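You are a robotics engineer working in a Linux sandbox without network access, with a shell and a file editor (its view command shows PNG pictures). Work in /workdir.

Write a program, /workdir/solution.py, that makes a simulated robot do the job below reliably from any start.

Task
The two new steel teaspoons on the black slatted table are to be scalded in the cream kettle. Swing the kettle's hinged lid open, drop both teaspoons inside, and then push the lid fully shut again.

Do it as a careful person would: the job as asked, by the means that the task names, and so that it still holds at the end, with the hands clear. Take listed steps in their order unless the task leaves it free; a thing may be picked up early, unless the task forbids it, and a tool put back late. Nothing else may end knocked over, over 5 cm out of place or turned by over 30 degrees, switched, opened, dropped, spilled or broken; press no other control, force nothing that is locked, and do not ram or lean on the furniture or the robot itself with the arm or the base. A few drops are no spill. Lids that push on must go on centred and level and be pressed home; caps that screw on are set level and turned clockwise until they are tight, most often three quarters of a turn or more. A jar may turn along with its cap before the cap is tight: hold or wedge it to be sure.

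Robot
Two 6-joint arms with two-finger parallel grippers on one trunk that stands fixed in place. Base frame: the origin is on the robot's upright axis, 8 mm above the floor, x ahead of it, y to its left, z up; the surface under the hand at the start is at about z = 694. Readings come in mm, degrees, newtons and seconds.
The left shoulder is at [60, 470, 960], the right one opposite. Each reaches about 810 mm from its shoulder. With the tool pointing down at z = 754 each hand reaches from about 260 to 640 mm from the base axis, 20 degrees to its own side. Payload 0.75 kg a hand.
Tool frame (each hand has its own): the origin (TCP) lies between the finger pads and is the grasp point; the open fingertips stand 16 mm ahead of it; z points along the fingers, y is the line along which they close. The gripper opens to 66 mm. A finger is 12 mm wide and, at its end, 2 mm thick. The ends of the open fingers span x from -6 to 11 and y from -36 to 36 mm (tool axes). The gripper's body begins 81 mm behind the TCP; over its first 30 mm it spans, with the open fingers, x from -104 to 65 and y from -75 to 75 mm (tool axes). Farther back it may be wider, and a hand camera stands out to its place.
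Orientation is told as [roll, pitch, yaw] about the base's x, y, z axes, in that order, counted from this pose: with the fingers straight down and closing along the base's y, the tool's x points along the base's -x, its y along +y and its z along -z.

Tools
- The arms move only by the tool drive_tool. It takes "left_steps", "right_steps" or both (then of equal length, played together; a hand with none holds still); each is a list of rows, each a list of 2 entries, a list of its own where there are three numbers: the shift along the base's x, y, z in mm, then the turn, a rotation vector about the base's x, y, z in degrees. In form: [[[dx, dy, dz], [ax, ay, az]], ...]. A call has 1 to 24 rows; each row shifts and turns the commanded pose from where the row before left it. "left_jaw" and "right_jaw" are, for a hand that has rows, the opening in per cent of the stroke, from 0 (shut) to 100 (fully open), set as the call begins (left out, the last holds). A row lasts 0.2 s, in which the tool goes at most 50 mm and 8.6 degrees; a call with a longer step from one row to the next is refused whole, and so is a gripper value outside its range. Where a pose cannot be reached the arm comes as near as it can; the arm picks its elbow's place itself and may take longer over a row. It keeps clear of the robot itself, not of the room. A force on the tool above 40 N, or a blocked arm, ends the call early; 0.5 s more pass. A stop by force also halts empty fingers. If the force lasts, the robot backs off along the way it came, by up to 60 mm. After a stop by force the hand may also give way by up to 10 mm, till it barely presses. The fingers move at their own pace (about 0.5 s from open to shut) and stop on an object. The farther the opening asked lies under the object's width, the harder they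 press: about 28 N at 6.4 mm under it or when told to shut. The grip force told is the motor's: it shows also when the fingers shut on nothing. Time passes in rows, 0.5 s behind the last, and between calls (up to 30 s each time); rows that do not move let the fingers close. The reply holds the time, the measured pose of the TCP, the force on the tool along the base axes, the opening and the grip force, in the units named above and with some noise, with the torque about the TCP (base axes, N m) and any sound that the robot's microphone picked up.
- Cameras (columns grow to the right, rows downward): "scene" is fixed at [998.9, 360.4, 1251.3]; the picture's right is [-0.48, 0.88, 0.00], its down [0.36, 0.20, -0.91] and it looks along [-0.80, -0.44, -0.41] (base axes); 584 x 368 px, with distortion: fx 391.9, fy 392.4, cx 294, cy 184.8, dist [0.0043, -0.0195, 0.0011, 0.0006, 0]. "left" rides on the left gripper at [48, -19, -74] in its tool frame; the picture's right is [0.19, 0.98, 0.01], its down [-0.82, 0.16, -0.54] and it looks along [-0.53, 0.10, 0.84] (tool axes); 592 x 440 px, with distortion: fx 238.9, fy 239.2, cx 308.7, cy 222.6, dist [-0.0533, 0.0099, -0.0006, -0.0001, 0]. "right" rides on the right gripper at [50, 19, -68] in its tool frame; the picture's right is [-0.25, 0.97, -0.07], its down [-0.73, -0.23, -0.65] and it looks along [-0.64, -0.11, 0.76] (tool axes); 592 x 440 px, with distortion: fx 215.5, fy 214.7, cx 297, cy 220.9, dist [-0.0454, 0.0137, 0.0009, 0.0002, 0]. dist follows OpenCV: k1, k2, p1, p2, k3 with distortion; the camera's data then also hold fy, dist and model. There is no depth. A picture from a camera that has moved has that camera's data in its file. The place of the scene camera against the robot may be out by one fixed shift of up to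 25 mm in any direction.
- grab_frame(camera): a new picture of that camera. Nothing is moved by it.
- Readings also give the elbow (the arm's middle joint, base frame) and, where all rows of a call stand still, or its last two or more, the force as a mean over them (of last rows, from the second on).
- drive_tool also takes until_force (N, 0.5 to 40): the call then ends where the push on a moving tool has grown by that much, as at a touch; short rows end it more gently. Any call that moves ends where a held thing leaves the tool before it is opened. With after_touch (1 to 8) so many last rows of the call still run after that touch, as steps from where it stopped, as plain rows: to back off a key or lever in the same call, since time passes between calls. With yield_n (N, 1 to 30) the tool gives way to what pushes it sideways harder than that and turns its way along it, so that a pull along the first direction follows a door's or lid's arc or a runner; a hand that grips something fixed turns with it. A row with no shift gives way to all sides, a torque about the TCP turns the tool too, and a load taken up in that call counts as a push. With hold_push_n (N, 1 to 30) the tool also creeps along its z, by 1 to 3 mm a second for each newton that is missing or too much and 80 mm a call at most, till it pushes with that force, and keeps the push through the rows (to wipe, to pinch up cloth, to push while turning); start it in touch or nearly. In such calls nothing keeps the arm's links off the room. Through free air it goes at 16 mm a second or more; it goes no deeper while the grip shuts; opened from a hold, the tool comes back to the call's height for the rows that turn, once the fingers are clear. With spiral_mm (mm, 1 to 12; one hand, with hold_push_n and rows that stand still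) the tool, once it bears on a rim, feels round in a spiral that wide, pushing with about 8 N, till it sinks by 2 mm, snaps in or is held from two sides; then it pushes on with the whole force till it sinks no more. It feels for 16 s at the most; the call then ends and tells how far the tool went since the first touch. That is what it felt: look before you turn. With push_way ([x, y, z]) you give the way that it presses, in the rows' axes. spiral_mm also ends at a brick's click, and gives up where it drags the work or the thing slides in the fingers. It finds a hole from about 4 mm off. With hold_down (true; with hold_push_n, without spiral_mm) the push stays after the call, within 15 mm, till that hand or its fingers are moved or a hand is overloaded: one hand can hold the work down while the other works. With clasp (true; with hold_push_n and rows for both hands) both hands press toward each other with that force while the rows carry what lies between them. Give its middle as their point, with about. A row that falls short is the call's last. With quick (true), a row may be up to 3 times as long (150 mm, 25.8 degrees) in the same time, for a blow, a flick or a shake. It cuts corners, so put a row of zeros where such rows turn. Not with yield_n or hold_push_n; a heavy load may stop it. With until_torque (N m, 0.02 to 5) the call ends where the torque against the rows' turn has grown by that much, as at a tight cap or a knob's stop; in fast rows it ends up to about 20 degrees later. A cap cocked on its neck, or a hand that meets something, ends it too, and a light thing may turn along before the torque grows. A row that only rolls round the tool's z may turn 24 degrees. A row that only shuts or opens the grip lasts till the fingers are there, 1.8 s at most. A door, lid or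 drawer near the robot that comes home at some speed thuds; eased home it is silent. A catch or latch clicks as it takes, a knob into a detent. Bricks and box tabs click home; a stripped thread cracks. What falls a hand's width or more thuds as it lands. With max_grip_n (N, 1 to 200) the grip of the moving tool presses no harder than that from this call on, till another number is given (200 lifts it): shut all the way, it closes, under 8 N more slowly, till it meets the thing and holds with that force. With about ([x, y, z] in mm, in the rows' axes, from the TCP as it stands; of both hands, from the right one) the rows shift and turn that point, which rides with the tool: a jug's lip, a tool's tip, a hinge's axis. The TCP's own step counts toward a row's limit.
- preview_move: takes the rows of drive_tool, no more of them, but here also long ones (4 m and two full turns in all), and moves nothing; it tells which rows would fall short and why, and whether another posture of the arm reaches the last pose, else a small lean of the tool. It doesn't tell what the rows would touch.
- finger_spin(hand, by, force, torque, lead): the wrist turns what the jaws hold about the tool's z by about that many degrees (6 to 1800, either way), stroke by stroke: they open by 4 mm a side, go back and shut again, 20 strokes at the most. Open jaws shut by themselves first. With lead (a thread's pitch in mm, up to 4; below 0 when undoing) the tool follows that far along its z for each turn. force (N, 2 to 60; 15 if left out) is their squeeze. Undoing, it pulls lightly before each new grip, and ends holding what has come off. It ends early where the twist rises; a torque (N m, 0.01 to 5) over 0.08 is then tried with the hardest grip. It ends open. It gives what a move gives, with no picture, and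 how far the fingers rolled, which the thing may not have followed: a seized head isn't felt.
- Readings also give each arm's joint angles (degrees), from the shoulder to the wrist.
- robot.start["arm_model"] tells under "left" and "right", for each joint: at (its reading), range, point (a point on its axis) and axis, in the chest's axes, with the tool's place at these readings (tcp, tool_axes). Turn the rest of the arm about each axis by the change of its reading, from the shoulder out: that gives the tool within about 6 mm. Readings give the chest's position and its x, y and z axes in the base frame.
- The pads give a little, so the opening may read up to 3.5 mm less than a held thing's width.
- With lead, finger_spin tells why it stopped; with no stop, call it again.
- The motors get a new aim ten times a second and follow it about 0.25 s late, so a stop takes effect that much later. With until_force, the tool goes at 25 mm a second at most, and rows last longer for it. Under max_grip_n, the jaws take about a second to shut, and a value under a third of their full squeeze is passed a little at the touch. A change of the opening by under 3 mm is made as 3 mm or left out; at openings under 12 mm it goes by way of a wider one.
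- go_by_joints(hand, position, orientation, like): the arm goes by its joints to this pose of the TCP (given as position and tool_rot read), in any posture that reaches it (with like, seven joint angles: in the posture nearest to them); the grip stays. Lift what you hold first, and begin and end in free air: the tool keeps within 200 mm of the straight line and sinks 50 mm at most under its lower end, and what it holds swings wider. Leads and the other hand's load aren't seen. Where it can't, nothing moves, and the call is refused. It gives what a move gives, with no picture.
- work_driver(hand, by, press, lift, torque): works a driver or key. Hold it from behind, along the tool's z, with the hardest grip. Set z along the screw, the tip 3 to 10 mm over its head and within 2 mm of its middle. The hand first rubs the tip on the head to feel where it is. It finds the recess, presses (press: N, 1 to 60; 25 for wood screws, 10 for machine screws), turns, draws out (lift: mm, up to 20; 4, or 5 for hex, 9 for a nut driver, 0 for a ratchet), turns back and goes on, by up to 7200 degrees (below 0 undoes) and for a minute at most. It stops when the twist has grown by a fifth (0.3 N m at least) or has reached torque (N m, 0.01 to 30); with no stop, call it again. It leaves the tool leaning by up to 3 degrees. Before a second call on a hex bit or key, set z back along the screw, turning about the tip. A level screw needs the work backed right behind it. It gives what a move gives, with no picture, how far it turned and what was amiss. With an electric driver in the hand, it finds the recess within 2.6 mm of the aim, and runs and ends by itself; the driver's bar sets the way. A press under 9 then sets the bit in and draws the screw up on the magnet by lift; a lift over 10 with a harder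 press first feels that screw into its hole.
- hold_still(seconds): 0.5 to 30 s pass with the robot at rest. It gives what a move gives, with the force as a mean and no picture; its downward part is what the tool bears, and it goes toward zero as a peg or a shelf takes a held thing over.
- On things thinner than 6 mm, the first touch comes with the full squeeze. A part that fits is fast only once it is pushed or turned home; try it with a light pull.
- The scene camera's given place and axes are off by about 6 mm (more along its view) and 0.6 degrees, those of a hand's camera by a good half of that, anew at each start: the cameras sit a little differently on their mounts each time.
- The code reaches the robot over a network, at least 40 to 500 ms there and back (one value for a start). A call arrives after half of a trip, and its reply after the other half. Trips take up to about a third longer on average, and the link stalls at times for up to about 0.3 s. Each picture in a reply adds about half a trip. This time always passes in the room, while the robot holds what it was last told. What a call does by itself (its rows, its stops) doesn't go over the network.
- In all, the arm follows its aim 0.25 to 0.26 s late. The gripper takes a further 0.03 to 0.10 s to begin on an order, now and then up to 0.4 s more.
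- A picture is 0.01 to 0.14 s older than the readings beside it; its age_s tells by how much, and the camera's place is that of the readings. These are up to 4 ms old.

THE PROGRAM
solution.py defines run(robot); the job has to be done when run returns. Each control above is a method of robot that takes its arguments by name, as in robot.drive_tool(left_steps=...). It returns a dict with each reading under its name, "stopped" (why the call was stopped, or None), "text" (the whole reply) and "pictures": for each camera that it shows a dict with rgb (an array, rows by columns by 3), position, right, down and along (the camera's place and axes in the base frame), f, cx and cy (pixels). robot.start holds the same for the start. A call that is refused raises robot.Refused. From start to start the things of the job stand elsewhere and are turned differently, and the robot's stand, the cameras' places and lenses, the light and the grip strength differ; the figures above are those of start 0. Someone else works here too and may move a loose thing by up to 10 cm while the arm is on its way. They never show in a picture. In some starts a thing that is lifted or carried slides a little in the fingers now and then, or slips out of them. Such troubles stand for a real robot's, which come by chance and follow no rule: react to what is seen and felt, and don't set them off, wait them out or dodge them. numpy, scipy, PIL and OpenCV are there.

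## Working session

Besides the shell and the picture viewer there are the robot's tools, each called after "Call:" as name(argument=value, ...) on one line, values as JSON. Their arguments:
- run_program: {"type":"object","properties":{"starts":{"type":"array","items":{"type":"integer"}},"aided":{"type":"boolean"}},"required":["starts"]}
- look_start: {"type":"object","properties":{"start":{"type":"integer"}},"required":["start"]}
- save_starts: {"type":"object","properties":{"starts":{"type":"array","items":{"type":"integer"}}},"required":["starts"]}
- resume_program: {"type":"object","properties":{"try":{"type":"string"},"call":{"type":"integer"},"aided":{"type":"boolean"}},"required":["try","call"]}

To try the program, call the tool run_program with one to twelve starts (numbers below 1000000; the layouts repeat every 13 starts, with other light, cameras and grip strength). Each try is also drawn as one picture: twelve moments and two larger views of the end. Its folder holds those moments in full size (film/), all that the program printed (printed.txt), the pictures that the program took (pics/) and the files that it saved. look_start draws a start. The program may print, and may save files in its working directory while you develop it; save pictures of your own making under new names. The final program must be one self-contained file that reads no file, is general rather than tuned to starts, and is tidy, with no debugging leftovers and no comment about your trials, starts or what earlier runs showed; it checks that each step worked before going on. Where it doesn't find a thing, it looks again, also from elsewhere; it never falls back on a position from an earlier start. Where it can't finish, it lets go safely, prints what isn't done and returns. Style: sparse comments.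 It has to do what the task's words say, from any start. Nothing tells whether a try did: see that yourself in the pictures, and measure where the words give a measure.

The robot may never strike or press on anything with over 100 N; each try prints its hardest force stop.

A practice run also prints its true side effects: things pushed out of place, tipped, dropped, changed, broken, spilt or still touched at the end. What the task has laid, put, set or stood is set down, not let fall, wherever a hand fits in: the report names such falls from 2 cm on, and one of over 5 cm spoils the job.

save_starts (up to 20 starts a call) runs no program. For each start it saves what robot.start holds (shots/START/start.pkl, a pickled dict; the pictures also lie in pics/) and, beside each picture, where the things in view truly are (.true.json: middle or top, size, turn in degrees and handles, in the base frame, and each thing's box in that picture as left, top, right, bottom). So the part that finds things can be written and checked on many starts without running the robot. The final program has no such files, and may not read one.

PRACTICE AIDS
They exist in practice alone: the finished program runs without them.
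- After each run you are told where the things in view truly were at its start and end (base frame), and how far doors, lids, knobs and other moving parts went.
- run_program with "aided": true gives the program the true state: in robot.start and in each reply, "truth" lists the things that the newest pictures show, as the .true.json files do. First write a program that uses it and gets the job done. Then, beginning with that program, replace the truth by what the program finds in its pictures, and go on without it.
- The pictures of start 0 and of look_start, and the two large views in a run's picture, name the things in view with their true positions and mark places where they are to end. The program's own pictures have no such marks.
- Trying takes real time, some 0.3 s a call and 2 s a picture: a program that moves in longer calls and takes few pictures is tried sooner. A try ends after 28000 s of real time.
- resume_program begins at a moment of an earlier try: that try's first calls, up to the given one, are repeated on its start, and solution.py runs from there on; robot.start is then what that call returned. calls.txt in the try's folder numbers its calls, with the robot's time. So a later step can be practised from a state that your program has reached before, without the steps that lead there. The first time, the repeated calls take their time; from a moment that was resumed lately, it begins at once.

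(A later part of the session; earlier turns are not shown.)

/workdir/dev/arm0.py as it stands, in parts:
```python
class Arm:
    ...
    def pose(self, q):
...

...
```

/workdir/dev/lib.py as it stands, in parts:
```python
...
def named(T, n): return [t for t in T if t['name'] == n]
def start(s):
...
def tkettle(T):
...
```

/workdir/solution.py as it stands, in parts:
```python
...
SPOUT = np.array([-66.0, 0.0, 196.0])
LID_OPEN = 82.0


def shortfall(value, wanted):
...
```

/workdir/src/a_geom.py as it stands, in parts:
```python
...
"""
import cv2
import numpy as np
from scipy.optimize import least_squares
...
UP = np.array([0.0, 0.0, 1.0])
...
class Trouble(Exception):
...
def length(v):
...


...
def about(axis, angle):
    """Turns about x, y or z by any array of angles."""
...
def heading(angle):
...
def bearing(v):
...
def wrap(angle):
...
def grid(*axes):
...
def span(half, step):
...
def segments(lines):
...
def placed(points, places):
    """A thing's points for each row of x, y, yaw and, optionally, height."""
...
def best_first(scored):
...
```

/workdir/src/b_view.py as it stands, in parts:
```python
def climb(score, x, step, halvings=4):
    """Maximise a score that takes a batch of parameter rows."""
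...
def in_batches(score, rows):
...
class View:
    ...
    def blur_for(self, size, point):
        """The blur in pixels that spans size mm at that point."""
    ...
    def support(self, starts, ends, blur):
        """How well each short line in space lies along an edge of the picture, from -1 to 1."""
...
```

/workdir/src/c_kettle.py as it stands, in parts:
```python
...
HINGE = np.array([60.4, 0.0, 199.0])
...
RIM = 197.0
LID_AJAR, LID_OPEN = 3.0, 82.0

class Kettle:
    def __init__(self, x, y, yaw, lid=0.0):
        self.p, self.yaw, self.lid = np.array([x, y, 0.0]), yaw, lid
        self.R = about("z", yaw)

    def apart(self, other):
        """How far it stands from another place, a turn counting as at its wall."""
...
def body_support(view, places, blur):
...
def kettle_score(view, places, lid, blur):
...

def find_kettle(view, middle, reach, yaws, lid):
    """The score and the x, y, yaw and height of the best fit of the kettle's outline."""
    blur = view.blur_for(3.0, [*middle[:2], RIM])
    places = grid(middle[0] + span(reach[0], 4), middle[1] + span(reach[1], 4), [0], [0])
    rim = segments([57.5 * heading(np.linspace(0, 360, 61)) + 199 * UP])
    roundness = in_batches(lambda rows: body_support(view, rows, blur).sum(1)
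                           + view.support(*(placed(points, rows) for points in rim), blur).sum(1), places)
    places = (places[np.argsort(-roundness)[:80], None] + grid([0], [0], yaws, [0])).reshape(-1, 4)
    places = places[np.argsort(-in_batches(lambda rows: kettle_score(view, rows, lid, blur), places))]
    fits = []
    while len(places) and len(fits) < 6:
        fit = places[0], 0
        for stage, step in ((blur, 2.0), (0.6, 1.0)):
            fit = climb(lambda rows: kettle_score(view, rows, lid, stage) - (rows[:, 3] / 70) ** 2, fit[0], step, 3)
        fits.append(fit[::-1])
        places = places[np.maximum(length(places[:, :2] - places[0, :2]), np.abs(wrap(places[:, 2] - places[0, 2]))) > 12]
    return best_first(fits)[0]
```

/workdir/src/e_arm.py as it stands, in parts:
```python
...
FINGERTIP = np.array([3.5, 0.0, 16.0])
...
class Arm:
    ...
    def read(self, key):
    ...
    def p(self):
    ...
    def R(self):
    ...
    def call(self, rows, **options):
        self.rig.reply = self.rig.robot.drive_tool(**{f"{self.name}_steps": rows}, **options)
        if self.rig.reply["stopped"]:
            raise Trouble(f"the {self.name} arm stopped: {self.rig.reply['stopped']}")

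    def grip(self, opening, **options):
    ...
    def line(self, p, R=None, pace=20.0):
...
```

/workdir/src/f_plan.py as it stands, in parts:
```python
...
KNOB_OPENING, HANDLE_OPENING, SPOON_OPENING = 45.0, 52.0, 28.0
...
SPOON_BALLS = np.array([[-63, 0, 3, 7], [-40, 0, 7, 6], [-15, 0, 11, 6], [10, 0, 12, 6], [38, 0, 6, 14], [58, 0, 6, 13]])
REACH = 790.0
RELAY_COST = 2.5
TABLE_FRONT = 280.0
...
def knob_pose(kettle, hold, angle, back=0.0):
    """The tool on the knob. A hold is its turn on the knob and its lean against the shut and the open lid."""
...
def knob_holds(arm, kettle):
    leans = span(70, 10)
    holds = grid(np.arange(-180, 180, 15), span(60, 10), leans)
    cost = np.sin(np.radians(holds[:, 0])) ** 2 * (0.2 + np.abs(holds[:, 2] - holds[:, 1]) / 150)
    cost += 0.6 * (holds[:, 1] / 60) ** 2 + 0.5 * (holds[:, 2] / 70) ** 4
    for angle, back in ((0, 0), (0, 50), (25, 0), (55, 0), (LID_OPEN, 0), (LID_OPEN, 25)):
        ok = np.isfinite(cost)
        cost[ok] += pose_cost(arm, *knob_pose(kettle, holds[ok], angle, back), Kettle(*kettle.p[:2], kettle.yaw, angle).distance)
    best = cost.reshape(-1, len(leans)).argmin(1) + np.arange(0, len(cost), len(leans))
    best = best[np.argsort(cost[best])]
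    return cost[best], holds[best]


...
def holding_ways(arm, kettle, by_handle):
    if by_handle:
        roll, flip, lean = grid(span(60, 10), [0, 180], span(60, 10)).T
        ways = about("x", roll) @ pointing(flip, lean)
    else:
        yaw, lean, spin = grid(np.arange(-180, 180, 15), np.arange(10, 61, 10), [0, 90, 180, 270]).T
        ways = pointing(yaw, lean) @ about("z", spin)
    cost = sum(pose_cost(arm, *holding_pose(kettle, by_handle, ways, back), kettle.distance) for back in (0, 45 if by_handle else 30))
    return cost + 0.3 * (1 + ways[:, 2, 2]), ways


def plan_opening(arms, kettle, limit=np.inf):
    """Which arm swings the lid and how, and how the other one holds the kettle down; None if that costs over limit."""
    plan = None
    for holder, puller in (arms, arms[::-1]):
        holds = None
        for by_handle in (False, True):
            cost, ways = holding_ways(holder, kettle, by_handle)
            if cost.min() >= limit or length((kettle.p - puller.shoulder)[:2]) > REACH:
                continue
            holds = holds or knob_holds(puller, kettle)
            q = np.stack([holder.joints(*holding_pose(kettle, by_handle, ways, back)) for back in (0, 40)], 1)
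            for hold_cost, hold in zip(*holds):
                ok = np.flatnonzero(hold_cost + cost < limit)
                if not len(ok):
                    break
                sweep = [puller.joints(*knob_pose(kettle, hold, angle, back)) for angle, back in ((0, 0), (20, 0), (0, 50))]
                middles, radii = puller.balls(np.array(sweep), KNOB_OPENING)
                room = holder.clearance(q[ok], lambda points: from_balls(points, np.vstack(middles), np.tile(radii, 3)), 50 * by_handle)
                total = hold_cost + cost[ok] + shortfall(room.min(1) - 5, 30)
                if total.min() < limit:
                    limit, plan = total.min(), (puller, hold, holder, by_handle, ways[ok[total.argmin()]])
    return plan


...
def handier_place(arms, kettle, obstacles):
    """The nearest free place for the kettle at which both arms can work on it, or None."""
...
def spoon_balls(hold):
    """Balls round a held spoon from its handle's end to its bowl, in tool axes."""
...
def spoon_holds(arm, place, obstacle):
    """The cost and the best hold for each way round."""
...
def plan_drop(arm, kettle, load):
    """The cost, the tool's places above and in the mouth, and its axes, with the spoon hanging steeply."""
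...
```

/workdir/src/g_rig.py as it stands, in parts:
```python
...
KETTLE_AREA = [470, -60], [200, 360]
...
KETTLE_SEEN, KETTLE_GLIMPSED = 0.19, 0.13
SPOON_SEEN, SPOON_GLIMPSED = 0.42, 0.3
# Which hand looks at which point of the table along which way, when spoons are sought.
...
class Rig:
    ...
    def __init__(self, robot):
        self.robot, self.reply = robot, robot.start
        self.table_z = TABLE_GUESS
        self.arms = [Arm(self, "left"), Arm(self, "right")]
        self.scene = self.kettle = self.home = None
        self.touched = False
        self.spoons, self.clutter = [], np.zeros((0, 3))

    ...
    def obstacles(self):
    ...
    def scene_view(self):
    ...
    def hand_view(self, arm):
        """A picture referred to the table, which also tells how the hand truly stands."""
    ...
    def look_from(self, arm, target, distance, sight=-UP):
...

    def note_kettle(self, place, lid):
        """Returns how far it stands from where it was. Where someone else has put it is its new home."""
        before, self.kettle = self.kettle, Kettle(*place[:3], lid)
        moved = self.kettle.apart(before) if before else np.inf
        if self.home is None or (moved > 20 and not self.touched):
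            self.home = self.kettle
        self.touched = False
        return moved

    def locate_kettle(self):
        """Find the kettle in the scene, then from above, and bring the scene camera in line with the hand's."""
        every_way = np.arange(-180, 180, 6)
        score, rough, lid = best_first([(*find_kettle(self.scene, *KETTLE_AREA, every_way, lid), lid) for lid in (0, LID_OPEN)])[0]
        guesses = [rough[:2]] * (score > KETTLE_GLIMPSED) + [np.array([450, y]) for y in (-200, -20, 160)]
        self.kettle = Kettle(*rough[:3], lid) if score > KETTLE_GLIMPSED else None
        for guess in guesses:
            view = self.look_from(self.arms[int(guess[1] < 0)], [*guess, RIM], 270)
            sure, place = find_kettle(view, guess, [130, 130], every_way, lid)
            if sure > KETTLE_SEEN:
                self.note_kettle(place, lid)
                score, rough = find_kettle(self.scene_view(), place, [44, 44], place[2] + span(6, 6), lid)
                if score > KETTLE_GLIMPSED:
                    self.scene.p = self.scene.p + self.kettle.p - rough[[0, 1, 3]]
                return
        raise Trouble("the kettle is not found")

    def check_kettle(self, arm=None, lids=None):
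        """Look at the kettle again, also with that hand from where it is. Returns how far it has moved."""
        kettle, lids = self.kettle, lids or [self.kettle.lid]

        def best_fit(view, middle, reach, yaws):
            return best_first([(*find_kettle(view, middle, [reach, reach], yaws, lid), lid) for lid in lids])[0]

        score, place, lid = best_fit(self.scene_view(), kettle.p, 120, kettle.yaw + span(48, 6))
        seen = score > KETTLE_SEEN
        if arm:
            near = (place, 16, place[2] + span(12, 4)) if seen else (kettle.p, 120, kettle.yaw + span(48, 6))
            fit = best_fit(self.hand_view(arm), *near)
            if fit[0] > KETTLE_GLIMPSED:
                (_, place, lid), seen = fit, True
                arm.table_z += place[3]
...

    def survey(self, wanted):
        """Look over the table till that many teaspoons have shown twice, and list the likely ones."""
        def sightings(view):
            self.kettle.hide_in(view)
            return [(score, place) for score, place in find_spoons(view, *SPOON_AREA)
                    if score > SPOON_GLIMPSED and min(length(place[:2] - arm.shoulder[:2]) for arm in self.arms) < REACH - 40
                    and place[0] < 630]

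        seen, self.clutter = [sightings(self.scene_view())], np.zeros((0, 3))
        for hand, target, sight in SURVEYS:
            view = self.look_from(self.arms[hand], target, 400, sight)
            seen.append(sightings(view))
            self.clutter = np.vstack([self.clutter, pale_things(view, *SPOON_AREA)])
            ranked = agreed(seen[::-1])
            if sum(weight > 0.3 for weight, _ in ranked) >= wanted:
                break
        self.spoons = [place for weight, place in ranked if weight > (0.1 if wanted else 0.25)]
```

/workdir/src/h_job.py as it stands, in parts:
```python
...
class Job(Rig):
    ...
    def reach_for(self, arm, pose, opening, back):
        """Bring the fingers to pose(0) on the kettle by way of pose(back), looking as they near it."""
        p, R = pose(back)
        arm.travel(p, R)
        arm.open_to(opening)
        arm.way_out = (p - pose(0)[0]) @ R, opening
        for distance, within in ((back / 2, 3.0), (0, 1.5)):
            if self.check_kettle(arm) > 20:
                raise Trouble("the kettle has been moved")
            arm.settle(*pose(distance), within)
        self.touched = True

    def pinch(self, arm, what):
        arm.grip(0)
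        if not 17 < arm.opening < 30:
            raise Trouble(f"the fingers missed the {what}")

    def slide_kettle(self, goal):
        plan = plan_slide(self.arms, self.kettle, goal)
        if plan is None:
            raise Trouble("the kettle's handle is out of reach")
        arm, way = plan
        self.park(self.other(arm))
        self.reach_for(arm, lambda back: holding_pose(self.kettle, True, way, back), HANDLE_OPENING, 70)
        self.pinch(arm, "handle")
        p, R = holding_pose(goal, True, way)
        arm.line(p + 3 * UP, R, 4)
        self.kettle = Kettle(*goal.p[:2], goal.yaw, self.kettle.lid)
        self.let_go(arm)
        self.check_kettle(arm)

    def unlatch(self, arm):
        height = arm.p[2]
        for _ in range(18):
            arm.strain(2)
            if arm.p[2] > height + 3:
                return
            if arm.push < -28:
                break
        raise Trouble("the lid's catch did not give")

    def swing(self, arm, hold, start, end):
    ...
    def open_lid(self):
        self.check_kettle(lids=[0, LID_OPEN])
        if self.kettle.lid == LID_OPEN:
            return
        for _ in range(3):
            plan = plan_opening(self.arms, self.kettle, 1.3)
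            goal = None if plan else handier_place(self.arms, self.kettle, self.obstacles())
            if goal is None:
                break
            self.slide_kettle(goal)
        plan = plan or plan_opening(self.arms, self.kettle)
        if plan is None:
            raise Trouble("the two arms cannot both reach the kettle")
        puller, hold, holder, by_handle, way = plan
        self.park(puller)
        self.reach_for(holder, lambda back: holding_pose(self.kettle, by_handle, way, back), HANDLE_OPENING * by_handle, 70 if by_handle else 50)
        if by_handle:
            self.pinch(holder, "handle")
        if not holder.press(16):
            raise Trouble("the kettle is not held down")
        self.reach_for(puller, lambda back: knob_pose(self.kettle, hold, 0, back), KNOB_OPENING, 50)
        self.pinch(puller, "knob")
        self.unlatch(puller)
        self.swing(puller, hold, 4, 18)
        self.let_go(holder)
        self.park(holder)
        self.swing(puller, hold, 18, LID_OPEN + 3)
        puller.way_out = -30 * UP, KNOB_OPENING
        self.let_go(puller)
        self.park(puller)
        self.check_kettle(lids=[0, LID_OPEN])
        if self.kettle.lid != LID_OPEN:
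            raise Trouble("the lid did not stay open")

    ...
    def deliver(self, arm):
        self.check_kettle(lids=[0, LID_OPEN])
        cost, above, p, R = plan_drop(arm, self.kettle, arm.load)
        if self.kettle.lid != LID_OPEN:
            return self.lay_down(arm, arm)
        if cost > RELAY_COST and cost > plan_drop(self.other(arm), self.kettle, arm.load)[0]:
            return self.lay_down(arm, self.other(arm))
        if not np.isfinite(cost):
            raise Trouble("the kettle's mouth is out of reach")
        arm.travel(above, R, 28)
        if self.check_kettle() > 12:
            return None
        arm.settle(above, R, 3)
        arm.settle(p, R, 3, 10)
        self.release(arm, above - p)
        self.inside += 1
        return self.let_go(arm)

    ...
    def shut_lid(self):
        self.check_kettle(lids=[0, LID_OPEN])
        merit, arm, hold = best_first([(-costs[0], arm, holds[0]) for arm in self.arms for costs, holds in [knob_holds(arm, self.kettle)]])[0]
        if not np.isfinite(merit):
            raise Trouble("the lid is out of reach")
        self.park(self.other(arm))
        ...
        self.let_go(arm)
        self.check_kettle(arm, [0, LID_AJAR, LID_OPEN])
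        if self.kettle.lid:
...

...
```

```bash
cd /workdir && python - <<'E'
def sub(f,*pairs):
    s=open(f).read()
    for a,b in pairs:
        assert a in s,(f,a)
        s=s.replace(a,b)
    open(f,'w').write(s)
open('dev/ed.py','w').write('''def sub(f,*pairs):
    f='/workdir/src/'+f
    s=open(f).read()
    for a,b in pairs:
        assert a in s,(f,a)
        s=s.replace(a,b)
    open(f,'w').write(s)
def cut(f,a,b,new):
    f='/workdir/src/'+f
    s=open(f).read(); i=s.index(a); j=s.index(b,i) if b else len(s)
    open(f,'w').write(s[:i]+new+s[j:])
''')
import sys; sys.path.insert(0,'dev'); from ed import *
sub('a_geom.py',('import cv2\n','from copy import copy\n\nimport cv2\n'))
sub('c_kettle.py',('LID_AJAR, LID_OPEN = 3.0, 82.0','LID_OPEN = 82.0\n# The angles at which the lid can rest: latched or lying on its catch, and standing open.\nLID_DOWN, LID_UP = (0.0, 3.0), (LID_OPEN, 79.0, 76.0)'),
 ('''        self.R = about("z", yaw)
''','''        self.R, self.open = about("z", yaw), lid > 60
'''))
cut('c_kettle.py','def find_kettle',None,'''def find_kettle(view, middle, reach, yaws, lid_states):
    """The best fit of the kettle's outline: its score, its x, y, yaw and height, and the lid's angle."""
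    def refined(place, lid, blur, step):
        place, score = climb(lambda rows: kettle_score(view, rows, lid, blur) - (rows[:, 3] / 70) ** 2, place, step, 3)
        return score, place, lid

    wide = view.blur_for(3.0, [*middle[:2], RIM])
    spots = grid(middle[0] + span(reach[0], 4), middle[1] + span(reach[1], 4), [0], [0])
    rim = segments([57.5 * heading(np.linspace(0, 360, 61)) + 199 * UP])
    roundness = in_batches(lambda rows: body_support(view, rows, wide).sum(1)
                           + view.support(*(placed(points, rows) for points in rim), wide).sum(1), spots)
    tries = (spots[np.argsort(-roundness)[:80], None] + grid([0], [0], yaws, [0])).reshape(-1, 4)
    fits = []
    for lids in lid_states:
        places = tries[np.argsort(-in_batches(lambda rows: kettle_score(view, rows, lids[0], wide), tries))]
        for _ in range(5):
            fits += [refined(refined(places[0], lid, wide, 2.0)[1], lid, 0.6, 1.0) for lid in lids]
            places = places[np.maximum(length(places[:, :2] - places[0, :2]), np.abs(wrap(places[:, 2] - places[0, 2]))) > 12]
            if not len(places):
                break
    return best_first(fits)[0]
''')
cut('g_rig.py','    def note_kettle','    def survey','''    def note_kettle(self, place, lid):
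        """Returns how far it stands from where it was. Where someone else has put it is its new home."""
        before, self.kettle = self.kettle, Kettle(*place[:3], lid)
        moved = self.kettle.apart(before) if self.home else np.inf
        if moved > 30 and not self.sliding:
            self.home = self.kettle
        self.sliding = False
        return moved

    def locate_kettle(self):
        """Find the kettle in the scene, then from above, and bring the scene camera in line with the hand's."""
        every_way = np.arange(-180, 180, 6)
        score, rough, lid = find_kettle(self.scene_view(), *KETTLE_AREA, every_way, EITHER_LID)
        self.kettle = Kettle(*rough[:3], lid) if score > KETTLE_GLIMPSED else None
        for guess in [rough[:2]] * bool(self.kettle) + [[450, y] for y in (-200, -20, 160)]:
            view = self.look_from(self.arms[int(guess[1] < 0)], [*guess, RIM], 270)
            score, place, lid = find_kettle(view, guess, [130, 130], every_way, EITHER_LID)
            if score > KETTLE_SEEN:
                self.note_kettle(place, lid)
                score, rough, _ = find_kettle(self.scene_view(), place, [44, 44], place[2] + span(6, 6), [[lid]])
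                if score > KETTLE_GLIMPSED:
                    self.scene.p = self.scene.p + self.kettle.p - rough[[0, 1, 3]]
                return
        raise Trouble("the kettle is not found")

    def check_kettle(self, arm=None):
        """Look at the kettle again, also with that hand from where it is. Returns how far it has moved."""
        search = self.kettle.p, [120, 120], self.kettle.yaw + span(48, 6)
        score, place, lid = find_kettle(self.scene_view(), *search, EITHER_LID)
        if arm:
            if score > KETTLE_SEEN:
                search = place, [16, 16], place[2] + span(12, 4)
            closer = find_kettle(self.hand_view(arm), *search, EITHER_LID)
            if closer[0] > KETTLE_GLIMPSED:
                score, place, lid = closer
                arm.table_z += place[3]
        if score < KETTLE_GLIMPSED:
            raise Trouble("the kettle is lost from sight")
        return self.note_kettle(place, lid)

''')
sub('g_rig.py',('self.touched = False','self.sliding = False'),('SPOON_SEEN, SPOON_GL','EITHER_LID = LID_DOWN, LID_UP\nSPOON_SEEN, SPOON_GL'))
sub('h_job.py',('        self.touched = True\n',''),('self.check_kettle(lids=[0, LID_OPEN])','self.check_kettle()'),
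 ('self.kettle.lid == LID_OPEN','self.kettle.open'),('self.kettle.lid != LID_OPEN','not self.kettle.open'),
 ('''        arm.line(p + 3 * UP, R, 4)
''','''        self.sliding = True
        arm.line(p + 3 * UP, R, 4)
'''),
 ('''                return
            if arm.push < -28''','''                arm.strained = 0.0
                return
            if arm.push < -28'''),
 ('''        self.reach_for(puller, lambda back: knob_pose(self.kettle, hold, 0, back), KNOB_OPENING, 50)''','''        self.reach_knob(puller, hold)'''),
 ('''        if self.kettle.open:
            self.reach_for(arm, lambda back: knob_pose(self.kettle, hold, LID_OPEN, back), KNOB_OPENING, 40)
            self.pinch(arm, "knob")
            self.swing(arm, hold, LID_OPEN, 4)
            arm.grip(KNOB_OPENING)
        else:
            self.reach_for(arm, lambda back: knob_pose(self.kettle, hold, LID_AJAR, back), KNOB_OPENING, 50)
''','''        self.reach_knob(arm, hold)
        if self.kettle.open:
            self.pinch(arm, "knob")
            self.swing(arm, hold, self.kettle.lid, 4)
            arm.grip(KNOB_OPENING)
'''),('self.check_kettle(arm, [0, LID_AJAR, LID_OPEN])','self.check_kettle(arm)'),
 ('''    def pinch(''','''    def reach_knob(self, arm, hold):
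        self.reach_for(arm, lambda back: knob_pose(self.kettle, hold, self.kettle.lid, back), KNOB_OPENING, 45)

    def pinch('''),
 ('''            if self.check_kettle(arm) > 20:
                raise Trouble("the kettle has been moved")''','''            if self.check_kettle(arm) > 20 or self.kettle.open != was_open:
                raise Trouble("the kettle is not as it was")'''),
 ('''        p, R = pose(back)
        arm.travel''','''        (p, R), was_open = pose(back), self.kettle.open
        arm.travel'''),
 ('''        puller.way_out = -30 * UP, KNOB_OPENING
''',''))
sub('f_plan.py',('(LID_OPEN, 25)','(LID_OPEN, 45)'),('(0, 45 if by_handle else 30)','(0, HOLDING_BACK)'),('for back in (0, 40)], 1)','for back in (0, HOLDING_BACK)], 1)'),('REACH = 790.0\n','HOLDING_BACK = 55.0\nREACH = 790.0\n'))
sub('h_job.py',('70 if by_handle else 50','HOLDING_BACK'),('HANDLE_OPENING, 70','HANDLE_OPENING, HOLDING_BACK'))
sub('e_arm.py',('''        if self.rig.reply["stopped"]:
''','''        if self.rig.reply["stopped"]:
            self.lead, self.strained = np.zeros(6), 0.0
'''))
E
cat > dev/dbg.py <<'E'

np.set_printoptions(suppress=True, linewidth=220, precision=1)
_trace = open('trace.txt', 'w')
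def _say(*a): print('[%d]' % (len(_R.log) - 1), *a, file=_trace, flush=True)
def _truth(name):
    o = _R.log[-1][2]
    return [t for t in o.get('truth') or [] if t['name'] == name]
def _s(x):
    if isinstance(x, Arm): return x.name
    if isinstance(x, Kettle): return 'K%s' % np.array([*x.p[:2], x.yaw, x.lid])
    if callable(x) or isinstance(x, (Rig, View)): return ''
    if isinstance(x, (tuple, list)): return '(' + ' '.join(_s(y) for y in x) + ')'
    if isinstance(x, float): return '%.2f' % x
    if isinstance(x, np.ndarray) and x.ndim > 1: return 'z%s' % (x[:, 2] * 10) if x.shape == (3, 3) else '..'
    return str(x)
def _wrap(cls, n, after=None):
    f = getattr(cls, n)
    def g(*a, **k):
        if not after: _say('>', n, *[_s(x) for x in a])
        r = f(*a, **k)
        if after: _say('  ', n, *[_s(x) for x in a[:1]], after(r, *a))
        return r
    setattr(cls, n, g)
for _n in 'slide_kettle open_lid reach_for swing pick lay_down deliver shut_lid put_kettle_back stand_back'.split():
    if hasattr(Job, _n): _wrap(Job, _n)
_wrap(Job, 'survey', lambda r, j, *a: _s(j.spoons))
_wrap(Job, 'unlatch', lambda r, j, a, *x: 'F %s' % a.read('wrist_force'))
_wrap(Job, 'pinch', lambda r, j, a, *x: a.opening)
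_wrap(Arm, 'press', lambda r, a, *x: '%s F %s strained %.0f tip %s' % (r, a.read('wrist_force'), a.strained, a.p + a.R @ FINGERTIP))
_wrap(Arm, 'settle', lambda r, a, p, *x: 'off %s F %s w %.1f' % (a.p - p, a.read('wrist_force'), a.opening))
_views = []
_fk, _fs = find_kettle, find_spoons
def _keep(kind, view, *a):
    _views.append((kind, len(_R.log) - 1, view.p.copy(), view.R.copy(), np.packbits(view.clear > 0), a))
def find_kettle(view, *a):
    r = _fk(view, *a); t = _truth('kettle lid'); e = ''; _keep('kettle', view, *a)
    if t:
        yaw = bearing(np.array(t[0]['axis'])) - 90; c = np.array(t[0]['pivot']) - HINGE[0] * heading(yaw)
        e = 'err %s %.1f true lid %.1f' % (r[1][:2] - c[:2], wrap(r[1][2] - yaw), t[0]['now']) + ''.join(' TILT %s' % k['tilt'] for k in _truth('kettle') if k['tilt'])
    _say('    kettle', _R.log[-1][1].get('camera'), _s(r), e)
    return r
def find_spoons(view, *a):
    r = _fs(view, *a); _keep('spoons', view, *a)
    _say('    spoons', _R.log[-1][1].get('camera'), _s(r[:4]), [(t['centre'][:2], t['yaw']) for t in _truth('teaspoon')])
    return r
_run0 = run
def run(robot):
    import pickle
    try: _run0(robot)
    finally: pickle.dump(_views, open('views.pkl', 'wb'))
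E
dev/mk.sh dev/dbg.py; cd dev; cat > t21.py <<'E'
from lib import *
import time
class O: pass
def rig_of(s):
    d=start(s); r=O(); r.start=d; j=Job(r)
    for a in j.arms: a.table_z=named(d['truth'],'kettle')[0]['foot_top_z'][0]
    j.kettle=Kettle(*tkettle(d['truth'])); j.spoons=[np.array([*t['centre'][:2],t['yaw']]) for t in named(d['truth'],'teaspoon')]
    return j
if __name__=='__main__':
  print({named(start(s)['truth'],'kettle lid')[0]['now'] for s in range(40)})
  for s in range(13):
    j=rig_of(s); k=j.kettle; t0=time.time()
    if not plan_opening(j.arms,k,1.3):
        g=handier_place(j.arms,k,j.obstacles()); print(s,'shift',g and (g.p-k.p,g.yaw-k.yaw),round(time.time()-t0)); k=g or k
    j.kettle=Kettle(*k.p[:2],k.yaw,82)
    for pl in j.spoons:
        t0=time.time()
        print(s,pl,[(a.name[0],h.tolist(),round(float(c),2),round(float(plan_drop(a,j.kettle,spoon_balls(h))[0]),2)) for a in j.arms for c,h in spoon_holds(a,pl,j.kettle.distance)],round(time.time()-t0,1))
E
python t21.py
```

```text
{-0.0}
0 [457. 121.   3.] [('l', [0.0, 0.0, 5.0, 0.0], 0.02, inf), ('l', [180.0, 0.0, -5.0, 0.0], 0.02, inf)] 0.3
0 [329. 269.  35.] [('l', [0.0, 0.0, -5.0, 0.0], 0.02, inf), ('l', [180.0, 0.0, 5.0, 0.0], 0.02, inf)] 0.3
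1 [359.  71. -68.] [('l', [0.0, 0.0, 0.0, 0.0], 0.0, 0.07), ('l', [180.0, -10.0, 0.0, 0.0], 0.07, 0.09), ('r', [0.0, -10.0, -20.0, 10.0], 1.3, 0.02), ('r', [180.0, 0.0, 15.0, -15.0], 1.71, 0.09)] 0.9
1 [365. 280.  -1.] [('l', [0.0, 0.0, 0.0, 0.0], 0.0, 0.07), ('l', [180.0, 0.0, 0.0, 0.0], 0.0, 0.09)] 0.3
2 shift (array([-30.26,  51.81,   0.  ]), np.float64(25.0)) 1
2 [417. -25.  49.] [('l', [0.0, 10.0, -15.0, -15.0], 1.39, inf), ('l', [180.0, 10.0, 15.0, 15.0], 1.42, inf), ('r', [0.0, -20.0, 25.0, -5.0], 0.72, 0.0), ('r', [180.0, -20.0, -20.0, 5.0], 0.64, 0.0)] 0.7
2 [413. 162. -50.] [('l', [0.0, 0.0, 0.0, 0.0], 0.0, inf), ('l', [180.0, -10.0, -10.0, 0.0], 0.14, inf)] 0.1
3 [382. 187. -56.] [('l', [0.0, 0.0, 0.0, 0.0], 0.0, 0.07), ('l', [180.0, -10.0, -5.0, 0.0], 0.08, 0.06)] 0.4
3 [306. 234. -86.] [('l', [0.0, 0.0, 0.0, 0.0], 0.0, 0.07), ('l', [180.0, 0.0, 5.0, 0.0], 0.02, 0.13)] 0.4
4 shift (array([-20.57,  34.31,   0.  ]), np.float64(0.0)) 0
4 [365.  91. -18.] [('l', [0.0, 0.0, 0.0, 0.0], 0.0, inf), ('l', [180.0, 0.0, 0.0, 0.0], 0.0, inf), ('r', [0.0, 10.0, 10.0, 20.0], 2.63, 0.0), ('r', [180.0, 10.0, -5.0, -20.0], 2.82, 0.02)] 0.6
4 [452. 241. 119.] [('l', [0.0, 0.0, 0.0, 0.0], 0.0, inf), ('l', [180.0, 0.0, 0.0, 0.0], 0.0, inf)] 0.1
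5 [318. 114. -79.] [('l', [0.0, 0.0, 0.0, 0.0], 0.0, 0.11), ('l', [180.0, 0.0, 0.0, 0.0], 0.01, 0.2), ('r', [0.0, 0.0, -25.0, 10.0], 1.95, 0.31), ('r', [180.0, -10.0, 30.0, -5.0], 1.87, 0.28)] 0.7
5 [382. 246. -74.] [('l', [0.0, 0.0, 0.0, 0.0], 0.0, 0.11), ('l', [180.0, 0.0, 0.0, 0.0], 0.0, 0.2)] 0.4
6 [435. -49. -26.] [('l', [0.0, -10.0, 25.0, -5.0], 0.89, 0.33), ('l', [180.0, -10.0, -25.0, 5.0], 0.84, 0.36), ('r', [0.0, 0.0, 5.0, 5.0], 0.25, 0.01), ('r', [180.0, 0.0, -15.0, -5.0], 0.41, 0.0)] 0.7
6 [437. 118. -42.] [('l', [0.0, 0.0, 0.0, 0.0], 0.0, 0.36), ('l', [180.0, 10.0, -15.0, -5.0], 0.31, 0.25)] 0.2
7 [297. 100. -11.] [('l', [0.0, 0.0, -5.0, 0.0], 0.06, 0.5), ('l', [180.0, 10.0, 25.0, 0.0], 0.53, 0.58), ('r', [0.0, -10.0, -5.0, 15.0], 3.17, 0.06), ('r', [180.0, -40.0, 20.0, -10.0], 7.32, 0.05)] 0.8
7 [ 419.  200. -106.] [('l', [0.0, 0.0, 0.0, 0.0], 0.0, 0.56), ('l', [180.0, 0.0, 0.0, 0.0], 0.0, 0.5)] 0.4
8 [391.  62. -35.] [('l', [0.0, 0.0, 0.0, 0.0], 0.0, 0.19), ('l', [180.0, 10.0, 0.0, 0.0], 0.06, 0.17), ('r', [0.0, -10.0, -10.0, 20.0], 2.03, 0.66), ('r', [180.0, -10.0, 10.0, -20.0], 2.04, 0.67)] 0.5
8 [431. 274.  73.] [('l', [0.0, 0.0, 0.0, 0.0], 0.0, 0.19), ('l', [180.0, 0.0, 0.0, 0.0], 0.0, 0.17)] 0.3
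9 [399.   3.  18.] [('l', [0.0, 0.0, 5.0, -10.0], 0.48, 0.02), ('l', [180.0, 0.0, -5.0, 10.0], 0.46, 0.04), ('r', [0.0, -10.0, 15.0, 0.0], 0.48, 0.0), ('r', [180.0, 10.0, -10.0, 0.0], 0.36, 0.01)] 0.8
9 [376. 108. -37.] [('l', [0.0, 0.0, 0.0, 0.0], 0.0, 0.1), ('l', [180.0, 10.0, -5.0, 0.0], 0.1, 0.06), ('r', [0.0, -30.0, -25.0, 20.0], 3.53, 0.0), ('r', [180.0, -30.0, 25.0, -20.0], 3.55, 0.02)] 0.8
10 [370.  98. 104.] [('l', [0.0, 0.0, 0.0, 0.0], 0.0, inf), ('l', [180.0, 0.0, 0.0, 0.0], 0.0, inf), ('r', [0.0, -10.0, 25.0, -10.0], 1.78, 0.0), ('r', [180.0, -10.0, -25.0, 10.0], 1.68, 0.0)] 0.7
10 [ 421.  276. -101.] [('l', [0.0, 0.0, 0.0, 0.0], 0.0, inf), ('l', [180.0, 0.0, 0.0, 0.0], 0.0, inf)] 0.2
11 shift (array([-8.96, 17.88,  0.  ]), np.float64(0.0)) 0
11 [388.   4. 156.] [('l', [0.0, 0.0, -15.0, 5.0], 0.27, 1.37), ('l', [180.0, 0.0, 15.0, -5.0], 0.31, 1.31), ('r', [0.0, 0.0, -5.0, -10.0], 0.53, 0.09), ('r', [180.0, 0.0, 5.0, 10.0], 0.54, 0.1)] 0.6
11 [508.  23. -98.] [('l', [0.0, 10.0, 25.0, 10.0], 1.17, 1.08), ('l', [180.0, 10.0, -25.0, -10.0], 1.15, 1.13), ('r', [0.0, -30.0, -30.0, 15.0], 6.69, 0.0), ('r', [180.0, -30.0, 35.0, -20.0], 5.31, 0.0)] 0.7
12 [392.  54. -32.] [('l', [0.0, 0.0, 5.0, 0.0], 0.02, 0.22), ('l', [180.0, 10.0, -5.0, 0.0], 0.08, 0.18), ('r', [0.0, 0.0, 0.0, 20.0], 1.84, 0.02), ('r', [180.0, 0.0, 0.0, -20.0], 1.84, 0.0)] 0.7
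12 [353. 176.  26.] [('l', [0.0, 0.0, 0.0, 0.0], 0.0, 0.26), ('l', [180.0, 0.0, 0.0, 0.0], 0.0, 0.23)] 0.3
```

Call:
run_program(starts=[3], aided=true)

```text
start 3: the program ran to its end; ended at 282 s after 135 calls; force stops 0; side effects: none; picture: runs/012_start3/film.png
truly, at the start (base frame, mm): kettle lid middle [485.0, -35.0, 904.0], turned to -0.0 degrees (shut 0.0, open 82.0); teaspoon middle [382.0, 187.0, 712.0], turned -56.0 degrees; kettle middle [478.0, -62.0, 803.0], turned -104.0 degrees; teaspoon middle [306.0, 234.0, 712.0], turned -86.0 degrees; paper cup middle [571.0, -572.0, 761.0], turned -92.0 degrees; kettle switch middle [378.0, -62.0, 727.0], turned to -0.0 degrees (shut 0.0, open 14.0)
truly, at the end (base frame, mm): kettle lid middle [484.0, -39.0, 904.0], turned to -0.0 degrees (shut 0.0, open 82.0); kettle middle [476.0, -65.0, 803.0], turned -106.0 degrees
truly, parts that move: kettle lid turns from 0 (shut) to 82 (open) degrees: -0 at the start, -0 to 82 on the way, -0 at the end; kettle switch turns from 0 (shut) to 14 (open) degrees: -0 at the start, -0 to -0 on the way, 0 at the end
   [75] heard thud
   [98] heard thud
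   [126] heard click
Both teaspoons are in the kettle and its lid is shut.
```

```bash
cd /workdir && cut -c1-200 runs/012_start3/trace.txt
```

```text
[6]     kettle scene (0.38 [ 489.   -33.5 -102.5    4. ] 0.00) err [ 3.5 -1.1] 1.4 true lid -0.0
[9]     kettle right (0.31 [ 484.5  -37.8 -105.    -0.8] 0.00) err [-1.  -5.4] -1.1 true lid -0.0
[10]     kettle scene (0.39 [ 489.   -33.8 -102.5    4. ] 0.00) err [ 3.5 -1.4] 1.4 true lid -0.0
[11]     spoons scene ((0.48 [ 651.9 -485.1  111.5]) (0.37 [384.4 181.6 -54.5]) (0.37 [312.  227.6 -88.2]) (0.31 [382.7 175.5 124.8])) [([382.0, 187.0], -56.0), ([306.0, 234.0], -86.0)]
[15]     spoons left ((0.68 [382.7 187.5 -56.5]) (0.59 [305.8 233.4 -86. ]) (0.34 [610.1  39.2  17. ]) (0.33 [602.8  94.   18. ])) [([382.0, 187.0], -56.0), ([306.0, 234.0], -86.0)]
[15]    survey  ([382.7 187.5 -56.5] [305.8 233.4 -86. ])
[15] > open_lid 
[16]     kettle scene (0.39 [ 486.   -37.2 -102.5    0.8] 0.00) err [ 0.5 -4.9] 1.4 true lid -0.0
[16] > reach_for  left  0.00 55.00
[19]     kettle scene (0.39 [ 486.8  -37.  -102.5    1.2] 0.00) err [ 1.2 -4.6] 1.4 true lid -0.0
[20]     kettle left (0.22 [ 486.2  -30.  -102.5   -3.5] 0.00) err [0.7 2.4] 1.4 true lid -0.0
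[22]    settle left off [-0.8 -0.5 -1.7] F [ 7.8 -4.9  4.3] w 0.0
[23]     kettle scene (0.39 [ 485.2  -37.5 -102.5    0.5] 0.00) err [-0.3 -5.1] 1.4 true lid -0.0
[24]     kettle left (0.25 [ 486.5  -30.5 -103.2   -4. ] 0.00) err [1.  1.9] 0.6 true lid -0.0
[25]    settle left off [ 0.8 -0.1  0.7] F [ 7.2 -3.5 13.1] w 0.0
[27]    press left True F [-5.6  3.8 19.4] strained -7 tip [502.9  33.2 196.8]
[27] > reach_for  right  45.00 45
[30]     kettle scene (0.36 [ 486.   -38.5 -103.2    0.8] 0.00) err [-0.1 -5. ] 1.2 true lid -0.0
[31]     kettle right (0.22 [ 488.   -38.  -103.8   -0.2] 0.00) err [ 1.9 -4.5] 0.7 true lid -0.0
[34]    settle right off [ 1.2  0.2 -1.4] F [-6.  -5.2 -6.9] w 45.0
[35]     kettle scene (0.35 [ 487.2  -38.  -103.2    1.2] 0.00) err [ 1.2 -4.5] 1.2 true lid -0.0
[36]     kettle right (0.21 [ 488.8  -38.  -104.5    0. ] 0.00) err [ 2.7 -4.5] -0.0 true lid -0.0
[38]    settle right off [0.5 0.8 0.6] F [-14.3 -11.9  -0.9] w 45.0
[39]    pinch  22.7
[44]    unlatch  F [-8.6 -9.6 -5.2]
[44] > swing  right [  0. -30.  10.] 4 18
[48] > swing  right [  0. -30.  10.] 18 85.00
[54]     kettle scene (0.46 [ 483.8  -40.8 -104.     0.5] 79.00) err [ 1.1 -5.1] 1.0 true lid 82.0
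[57]     spoons left ((0.64 [383.4 188.4 -55.5]) (0.39 [306.8 236.7 -86.5]) (0.33 [ 459.1   68.5 -165. ]) (0.28 [493.4  82.2  24.2])) [([382.0, 187.0], -56.0), ([306.0, 234.0], -86.0)]
[57] > pick  left [0. 0. 0. 0.] [383.4 188.4 -55.5]
[60]    settle left off [ 0.4  0.1 -0.7] F [-8.1  8.4  5.9] w 27.7
[61]    settle left off [ 0.2 -0.4 -0.7] F [-7.3  7.9  5.8] w 27.7
[63] > deliver  left
[64]     kettle scene (0.46 [ 484.8  -40.2 -104.     1. ] 79.00) err [ 2.1 -4.6] 1.0 true lid 82.0
[67]     kettle scene (0.44 [ 483.2  -41.  -104.     0.2] 79.00) err [ 0.6 -5.3] 1.0 true lid 82.0
[71]    settle left off [ 0.2 -1.4 -0.4] F [ 0.8 -2.6 -8. ] w 5.8
[74]    settle left off [-0.6 -0.8 -1. ] F [-12.3  12.7   4.5] w 5.8
[80]     spoons left ((0.55 [306.9 236.9 -85.8]) (0.30 [ 436.8  288.3 -166.2]) (0.25 [305.1 188.8 -92. ]) (0.23 [302.2 267.1 101.8])) [([489.0, -55.0], 100.0), ([306.0, 234.0], -86.0)]
[80] > pick  left [0. 0. 0. 0.] [306.9 236.9 -85.8]
[84]    settle left off [ 1.1 -1.1 -0.3] F [-0.1 -1.2  1.7] w 27.7
[85]    settle left off [ 0.8 -0.6  0.8] F [-7.2  7.1  5.6] w 27.7
[87] > deliver  left
[88]     kettle scene (0.46 [ 482.8  -41.  -104.     0. ] 79.00) err [-0.  -5.3] 1.2 true lid 82.0
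[91]     kettle scene (0.43 [ 481.8  -41.  -103.8   -0.5] 82.00) err [-1.  -5.3] 1.4 true lid 82.0
[94]    settle left off [ 0.3 -0.4 -1.2] F [ 13.1 -11.3  -5.5] w 5.8
[97]    settle left off [-0.4 -0.7 -1.6] F [-9.5  8.9  1.9] w 5.8
[100]     spoons scene ((0.49 [ 651.9 -485.1  111.5]) (0.29 [ 656.4 -454.8   88. ]) (0.27 [ 629.5 -401.4  146. ]) (0.27 [ 506.8 -331.3   47.5])) [([500.0, -35.0], 90.0), ([485.0, -33.0], 112.0)]
[104]     spoons left ((0.32 [603.8  93.9  17.8]) (0.32 [688.9  -7.4 175. ]) (0.31 [610.6  39.5  17.8]) (0.30 [719.4  -4.4 174. ])) [([500.0, -35.0], 90.0), ([485.0, -33.0], 112.0)]
[104]    survey  ()
[104] > shut_lid 
[105]     kettle scene (0.47 [ 483.2  -40.8 -104.     0.2] 79.00) err [ 0.5 -5. ] 1.2 true lid 82.0
[106] > reach_for  right  45.00 45
[108]     kettle scene (0.46 [ 483.8  -40.8 -104.     0.5] 79.00) err [ 1. -5.] 1.2 true lid 82.0
[109]     kettle right (0.22 [ 488.5  -41.8 -103.8   -2.8] 82.00) err [ 5.7 -6. ] 1.4 true lid 82.0
[111]    settle right off [-0.   1.  -1.3] F [-7.3 -4.  -2.7] w 44.6
[112]     kettle scene (0.46 [ 483.2  -40.8 -104.     0.2] 79.00) err [ 0.5 -5. ] 1.2 true lid 82.0
[113]     kettle right (0.21 [ 489.   -42.5 -103.2   -3. ] 82.00) err [ 6.2 -6.8] 1.9 true lid 82.0
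[118]    settle right off [ 0.9 -0.2  0.1] F [-2.8 -0.3 -6.7] w 44.6
[119]    pinch  22.7
[119] > swing  right [  0. -30.  10.] 82.00 4
[129]    press right True F [12.2  7.4 29.9] strained -21 tip [495.2 -26.1 202.9]
[133]     kettle scene (0.39 [ 486.   -41.  -104.8    1. ] 0.00) err [ 1.6 -5.1] 1.0 true lid -0.0
[134]     kettle right (0.23 [ 487.2  -40.2 -105.8    0.5] 0.00) err [ 2.9 -4.4] -0.0 true lid -0.0
[134] > put_kettle_back 
[134] > stand_back 
```

View /workdir/runs/012_start3/film.png

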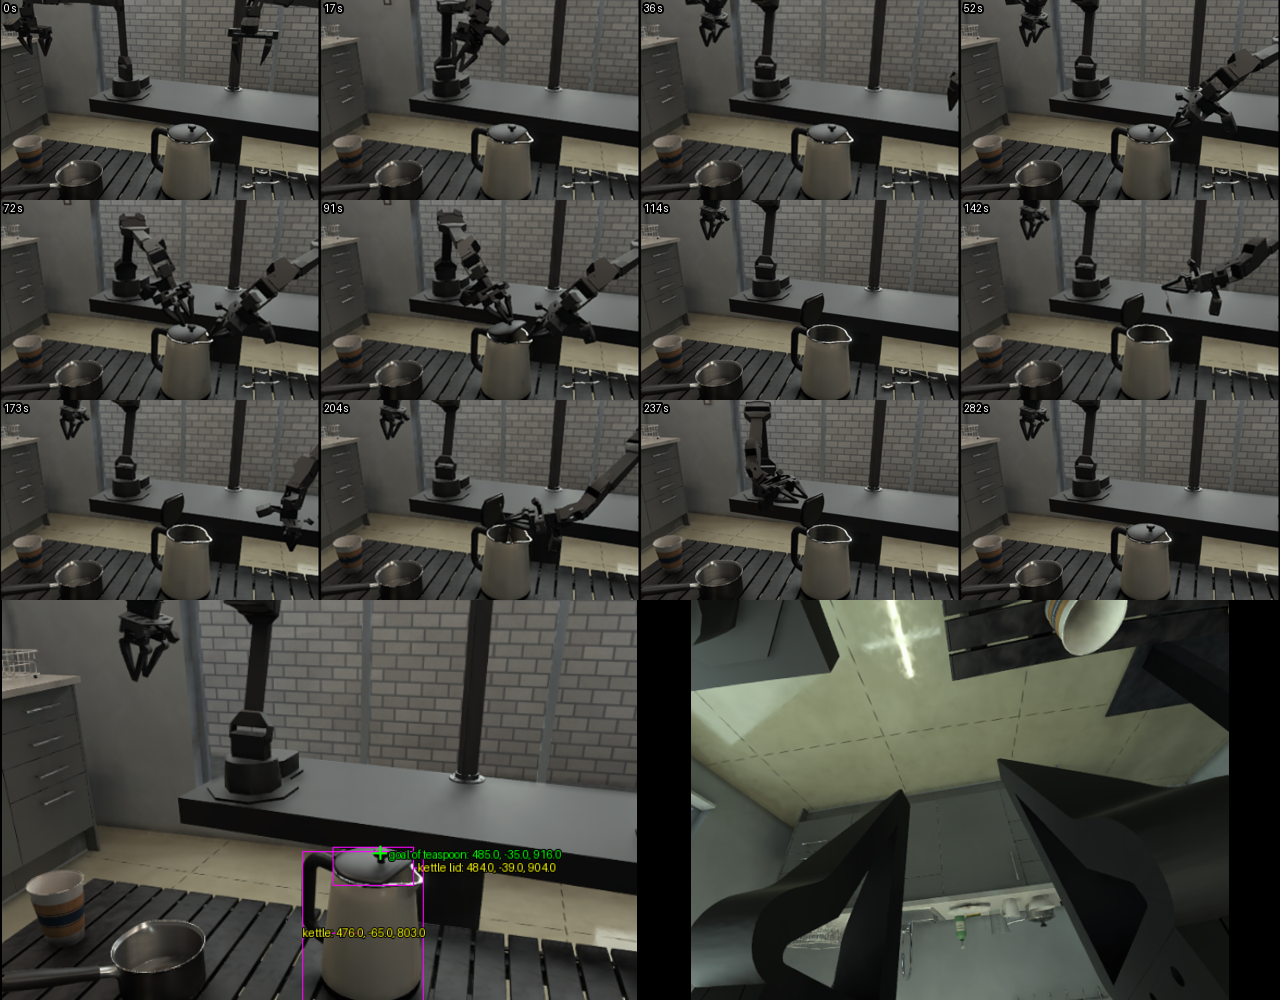

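Call:
run_program(starts=[0,2,11], aided=true)

```text
start 0: the program ran to its end; ended at 139 s after 67 calls; force stops 0; side effects: none; picture: runs/013_start0/film.png
truly, at the start (base frame, mm): kettle lid middle [456.0, -113.0, 893.0], turned to -0.0 degrees (shut 0.0, open 82.0); teaspoon middle [457.0, 121.0, 701.0], turned 3.0 degrees; kettle middle [441.0, -90.0, 792.0], turned 123.0 degrees; teaspoon middle [329.0, 269.0, 701.0], turned 35.0 degrees; kettle switch middle [509.0, -17.0, 716.0], turned to -0.0 degrees (shut 0.0, open 14.0)
truly, at the end (base frame, mm): kettle lid middle [456.0, -113.0, 893.0], turned to -0.0 degrees (shut 0.0, open 82.0); teaspoon middle [457.0, 121.0, 701.0], turned 3.0 degrees; kettle middle [441.0, -90.0, 792.0], turned 123.0 degrees; teaspoon middle [329.0, 269.0, 701.0], turned 35.0 degrees; paper cup middle [473.0, -597.0, 750.0], turned -87.0 degrees
truly, parts that move: kettle lid turns from 0 (shut) to 82 (open) degrees: -0 at the start, -0 to -0 on the way, -0 at the end; kettle switch turns from 0 (shut) to 14 (open) degrees: -0 at the start, -0 to -0 on the way, -0 at the end
Trying again: the kettle is not as it was
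Trying again: the kettle is not as it was
Trying again: the kettle is not as it was
Trying again: the kettle is not as it was
Trying again: the kettle is not as it was
Giving up: the kettle is not as it was. Not done: open the lid, drop both teaspoons in, push the lid shut, leave the kettle in its place.

start 2: the program ran to its end; ended at 226 s after 98 calls; force stops 0; side effects: kettle was pushed out of place; picture: runs/013_start2/film.png
truly, at the start (base frame, mm): kettle lid middle [501.0, -285.0, 902.0], turned to -0.0 degrees (shut 0.0, open 82.0); teaspoon middle [417.0, -25.0, 710.0], turned 49.0 degrees; kettle middle [509.0, -258.0, 801.0], turned 75.0 degrees; teaspoon middle [413.0, 162.0, 710.0], turned -50.0 degrees
truly, at the end (base frame, mm): kettle lid middle [469.0, -234.0, 902.0], turned to -0.0 degrees (shut 0.0, open 82.0); teaspoon middle [417.0, -25.0, 710.0], turned 49.0 degrees; kettle middle [465.0, -206.0, 801.0], turned 100.0 degrees; teaspoon middle [413.0, 162.0, 710.0], turned -50.0 degrees; paper cup middle [408.0, -734.0, 759.0], turned -71.0 degrees
truly, parts that move: kettle lid turns from 0 (shut) to 82 (open) degrees: -0 at the start, -0 to -0 on the way, -0 at the end; kettle switch turns from 0 (shut) to 14 (open) degrees: -0 at the start, -0 to -0 on the way, 0 at the end
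Trying again: the kettle is not as it was
Trying again: the kettle is not as it was
Trying again: the kettle is not as it was
Trying again: the kettle is not as it was
Trying again: the kettle is not as it was
Giving up: the kettle is not as it was. Not done: open the lid, drop both teaspoons in, push the lid shut, leave the kettle in its place.

start 11: the program ran to its end; ended at 454 s after 202 calls; force stops 0; side effects: none; picture: runs/013_start11/film.png
truly, at the start (base frame, mm): kettle lid middle [418.0, -245.0, 908.0], turned to -0.0 degrees (shut 0.0, open 82.0); teaspoon middle [388.0, 4.0, 716.0], turned 156.0 degrees; kettle middle [390.0, -247.0, 807.0], turned -176.0 degrees; teaspoon middle [508.0, 23.0, 716.0], turned -98.0 degrees; kettle switch middle [360.0, -152.0, 731.0], turned to -0.0 degrees (shut 0.0, open 14.0)
truly, at the end (base frame, mm): kettle lid middle [481.0, -252.0, 908.0], turned to -0.0 degrees (shut 0.0, open 82.0); teaspoon middle [388.0, 4.0, 716.0], turned 156.0 degrees; kettle middle [453.0, -253.0, 807.0], turned -176.0 degrees; teaspoon middle [389.0, 160.0, 716.0], turned -90.0 degrees; paper cup middle [465.0, -685.0, 765.0], turned -73.0 degrees
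truly, parts that move: kettle lid turns from 0 (shut) to 82 (open) degrees: -0 at the start, -0 to -0 on the way, -0 at the end; kettle switch turns from 0 (shut) to 14 (open) degrees: -0 at the start, -0 to -0 on the way, 0 at the end
Trying again: the kettle is not as it was
Trying again: the kettle is not as it was
Trying again: the kettle is not as it was
Trying again: the kettle is not as it was
Trying again: the kettle is not as it was
Trying again: the kettle is not as it was
Giving up: the kettle is not as it was. Not done: drop both teaspoons in, push the lid shut, leave the kettle in its place.
```

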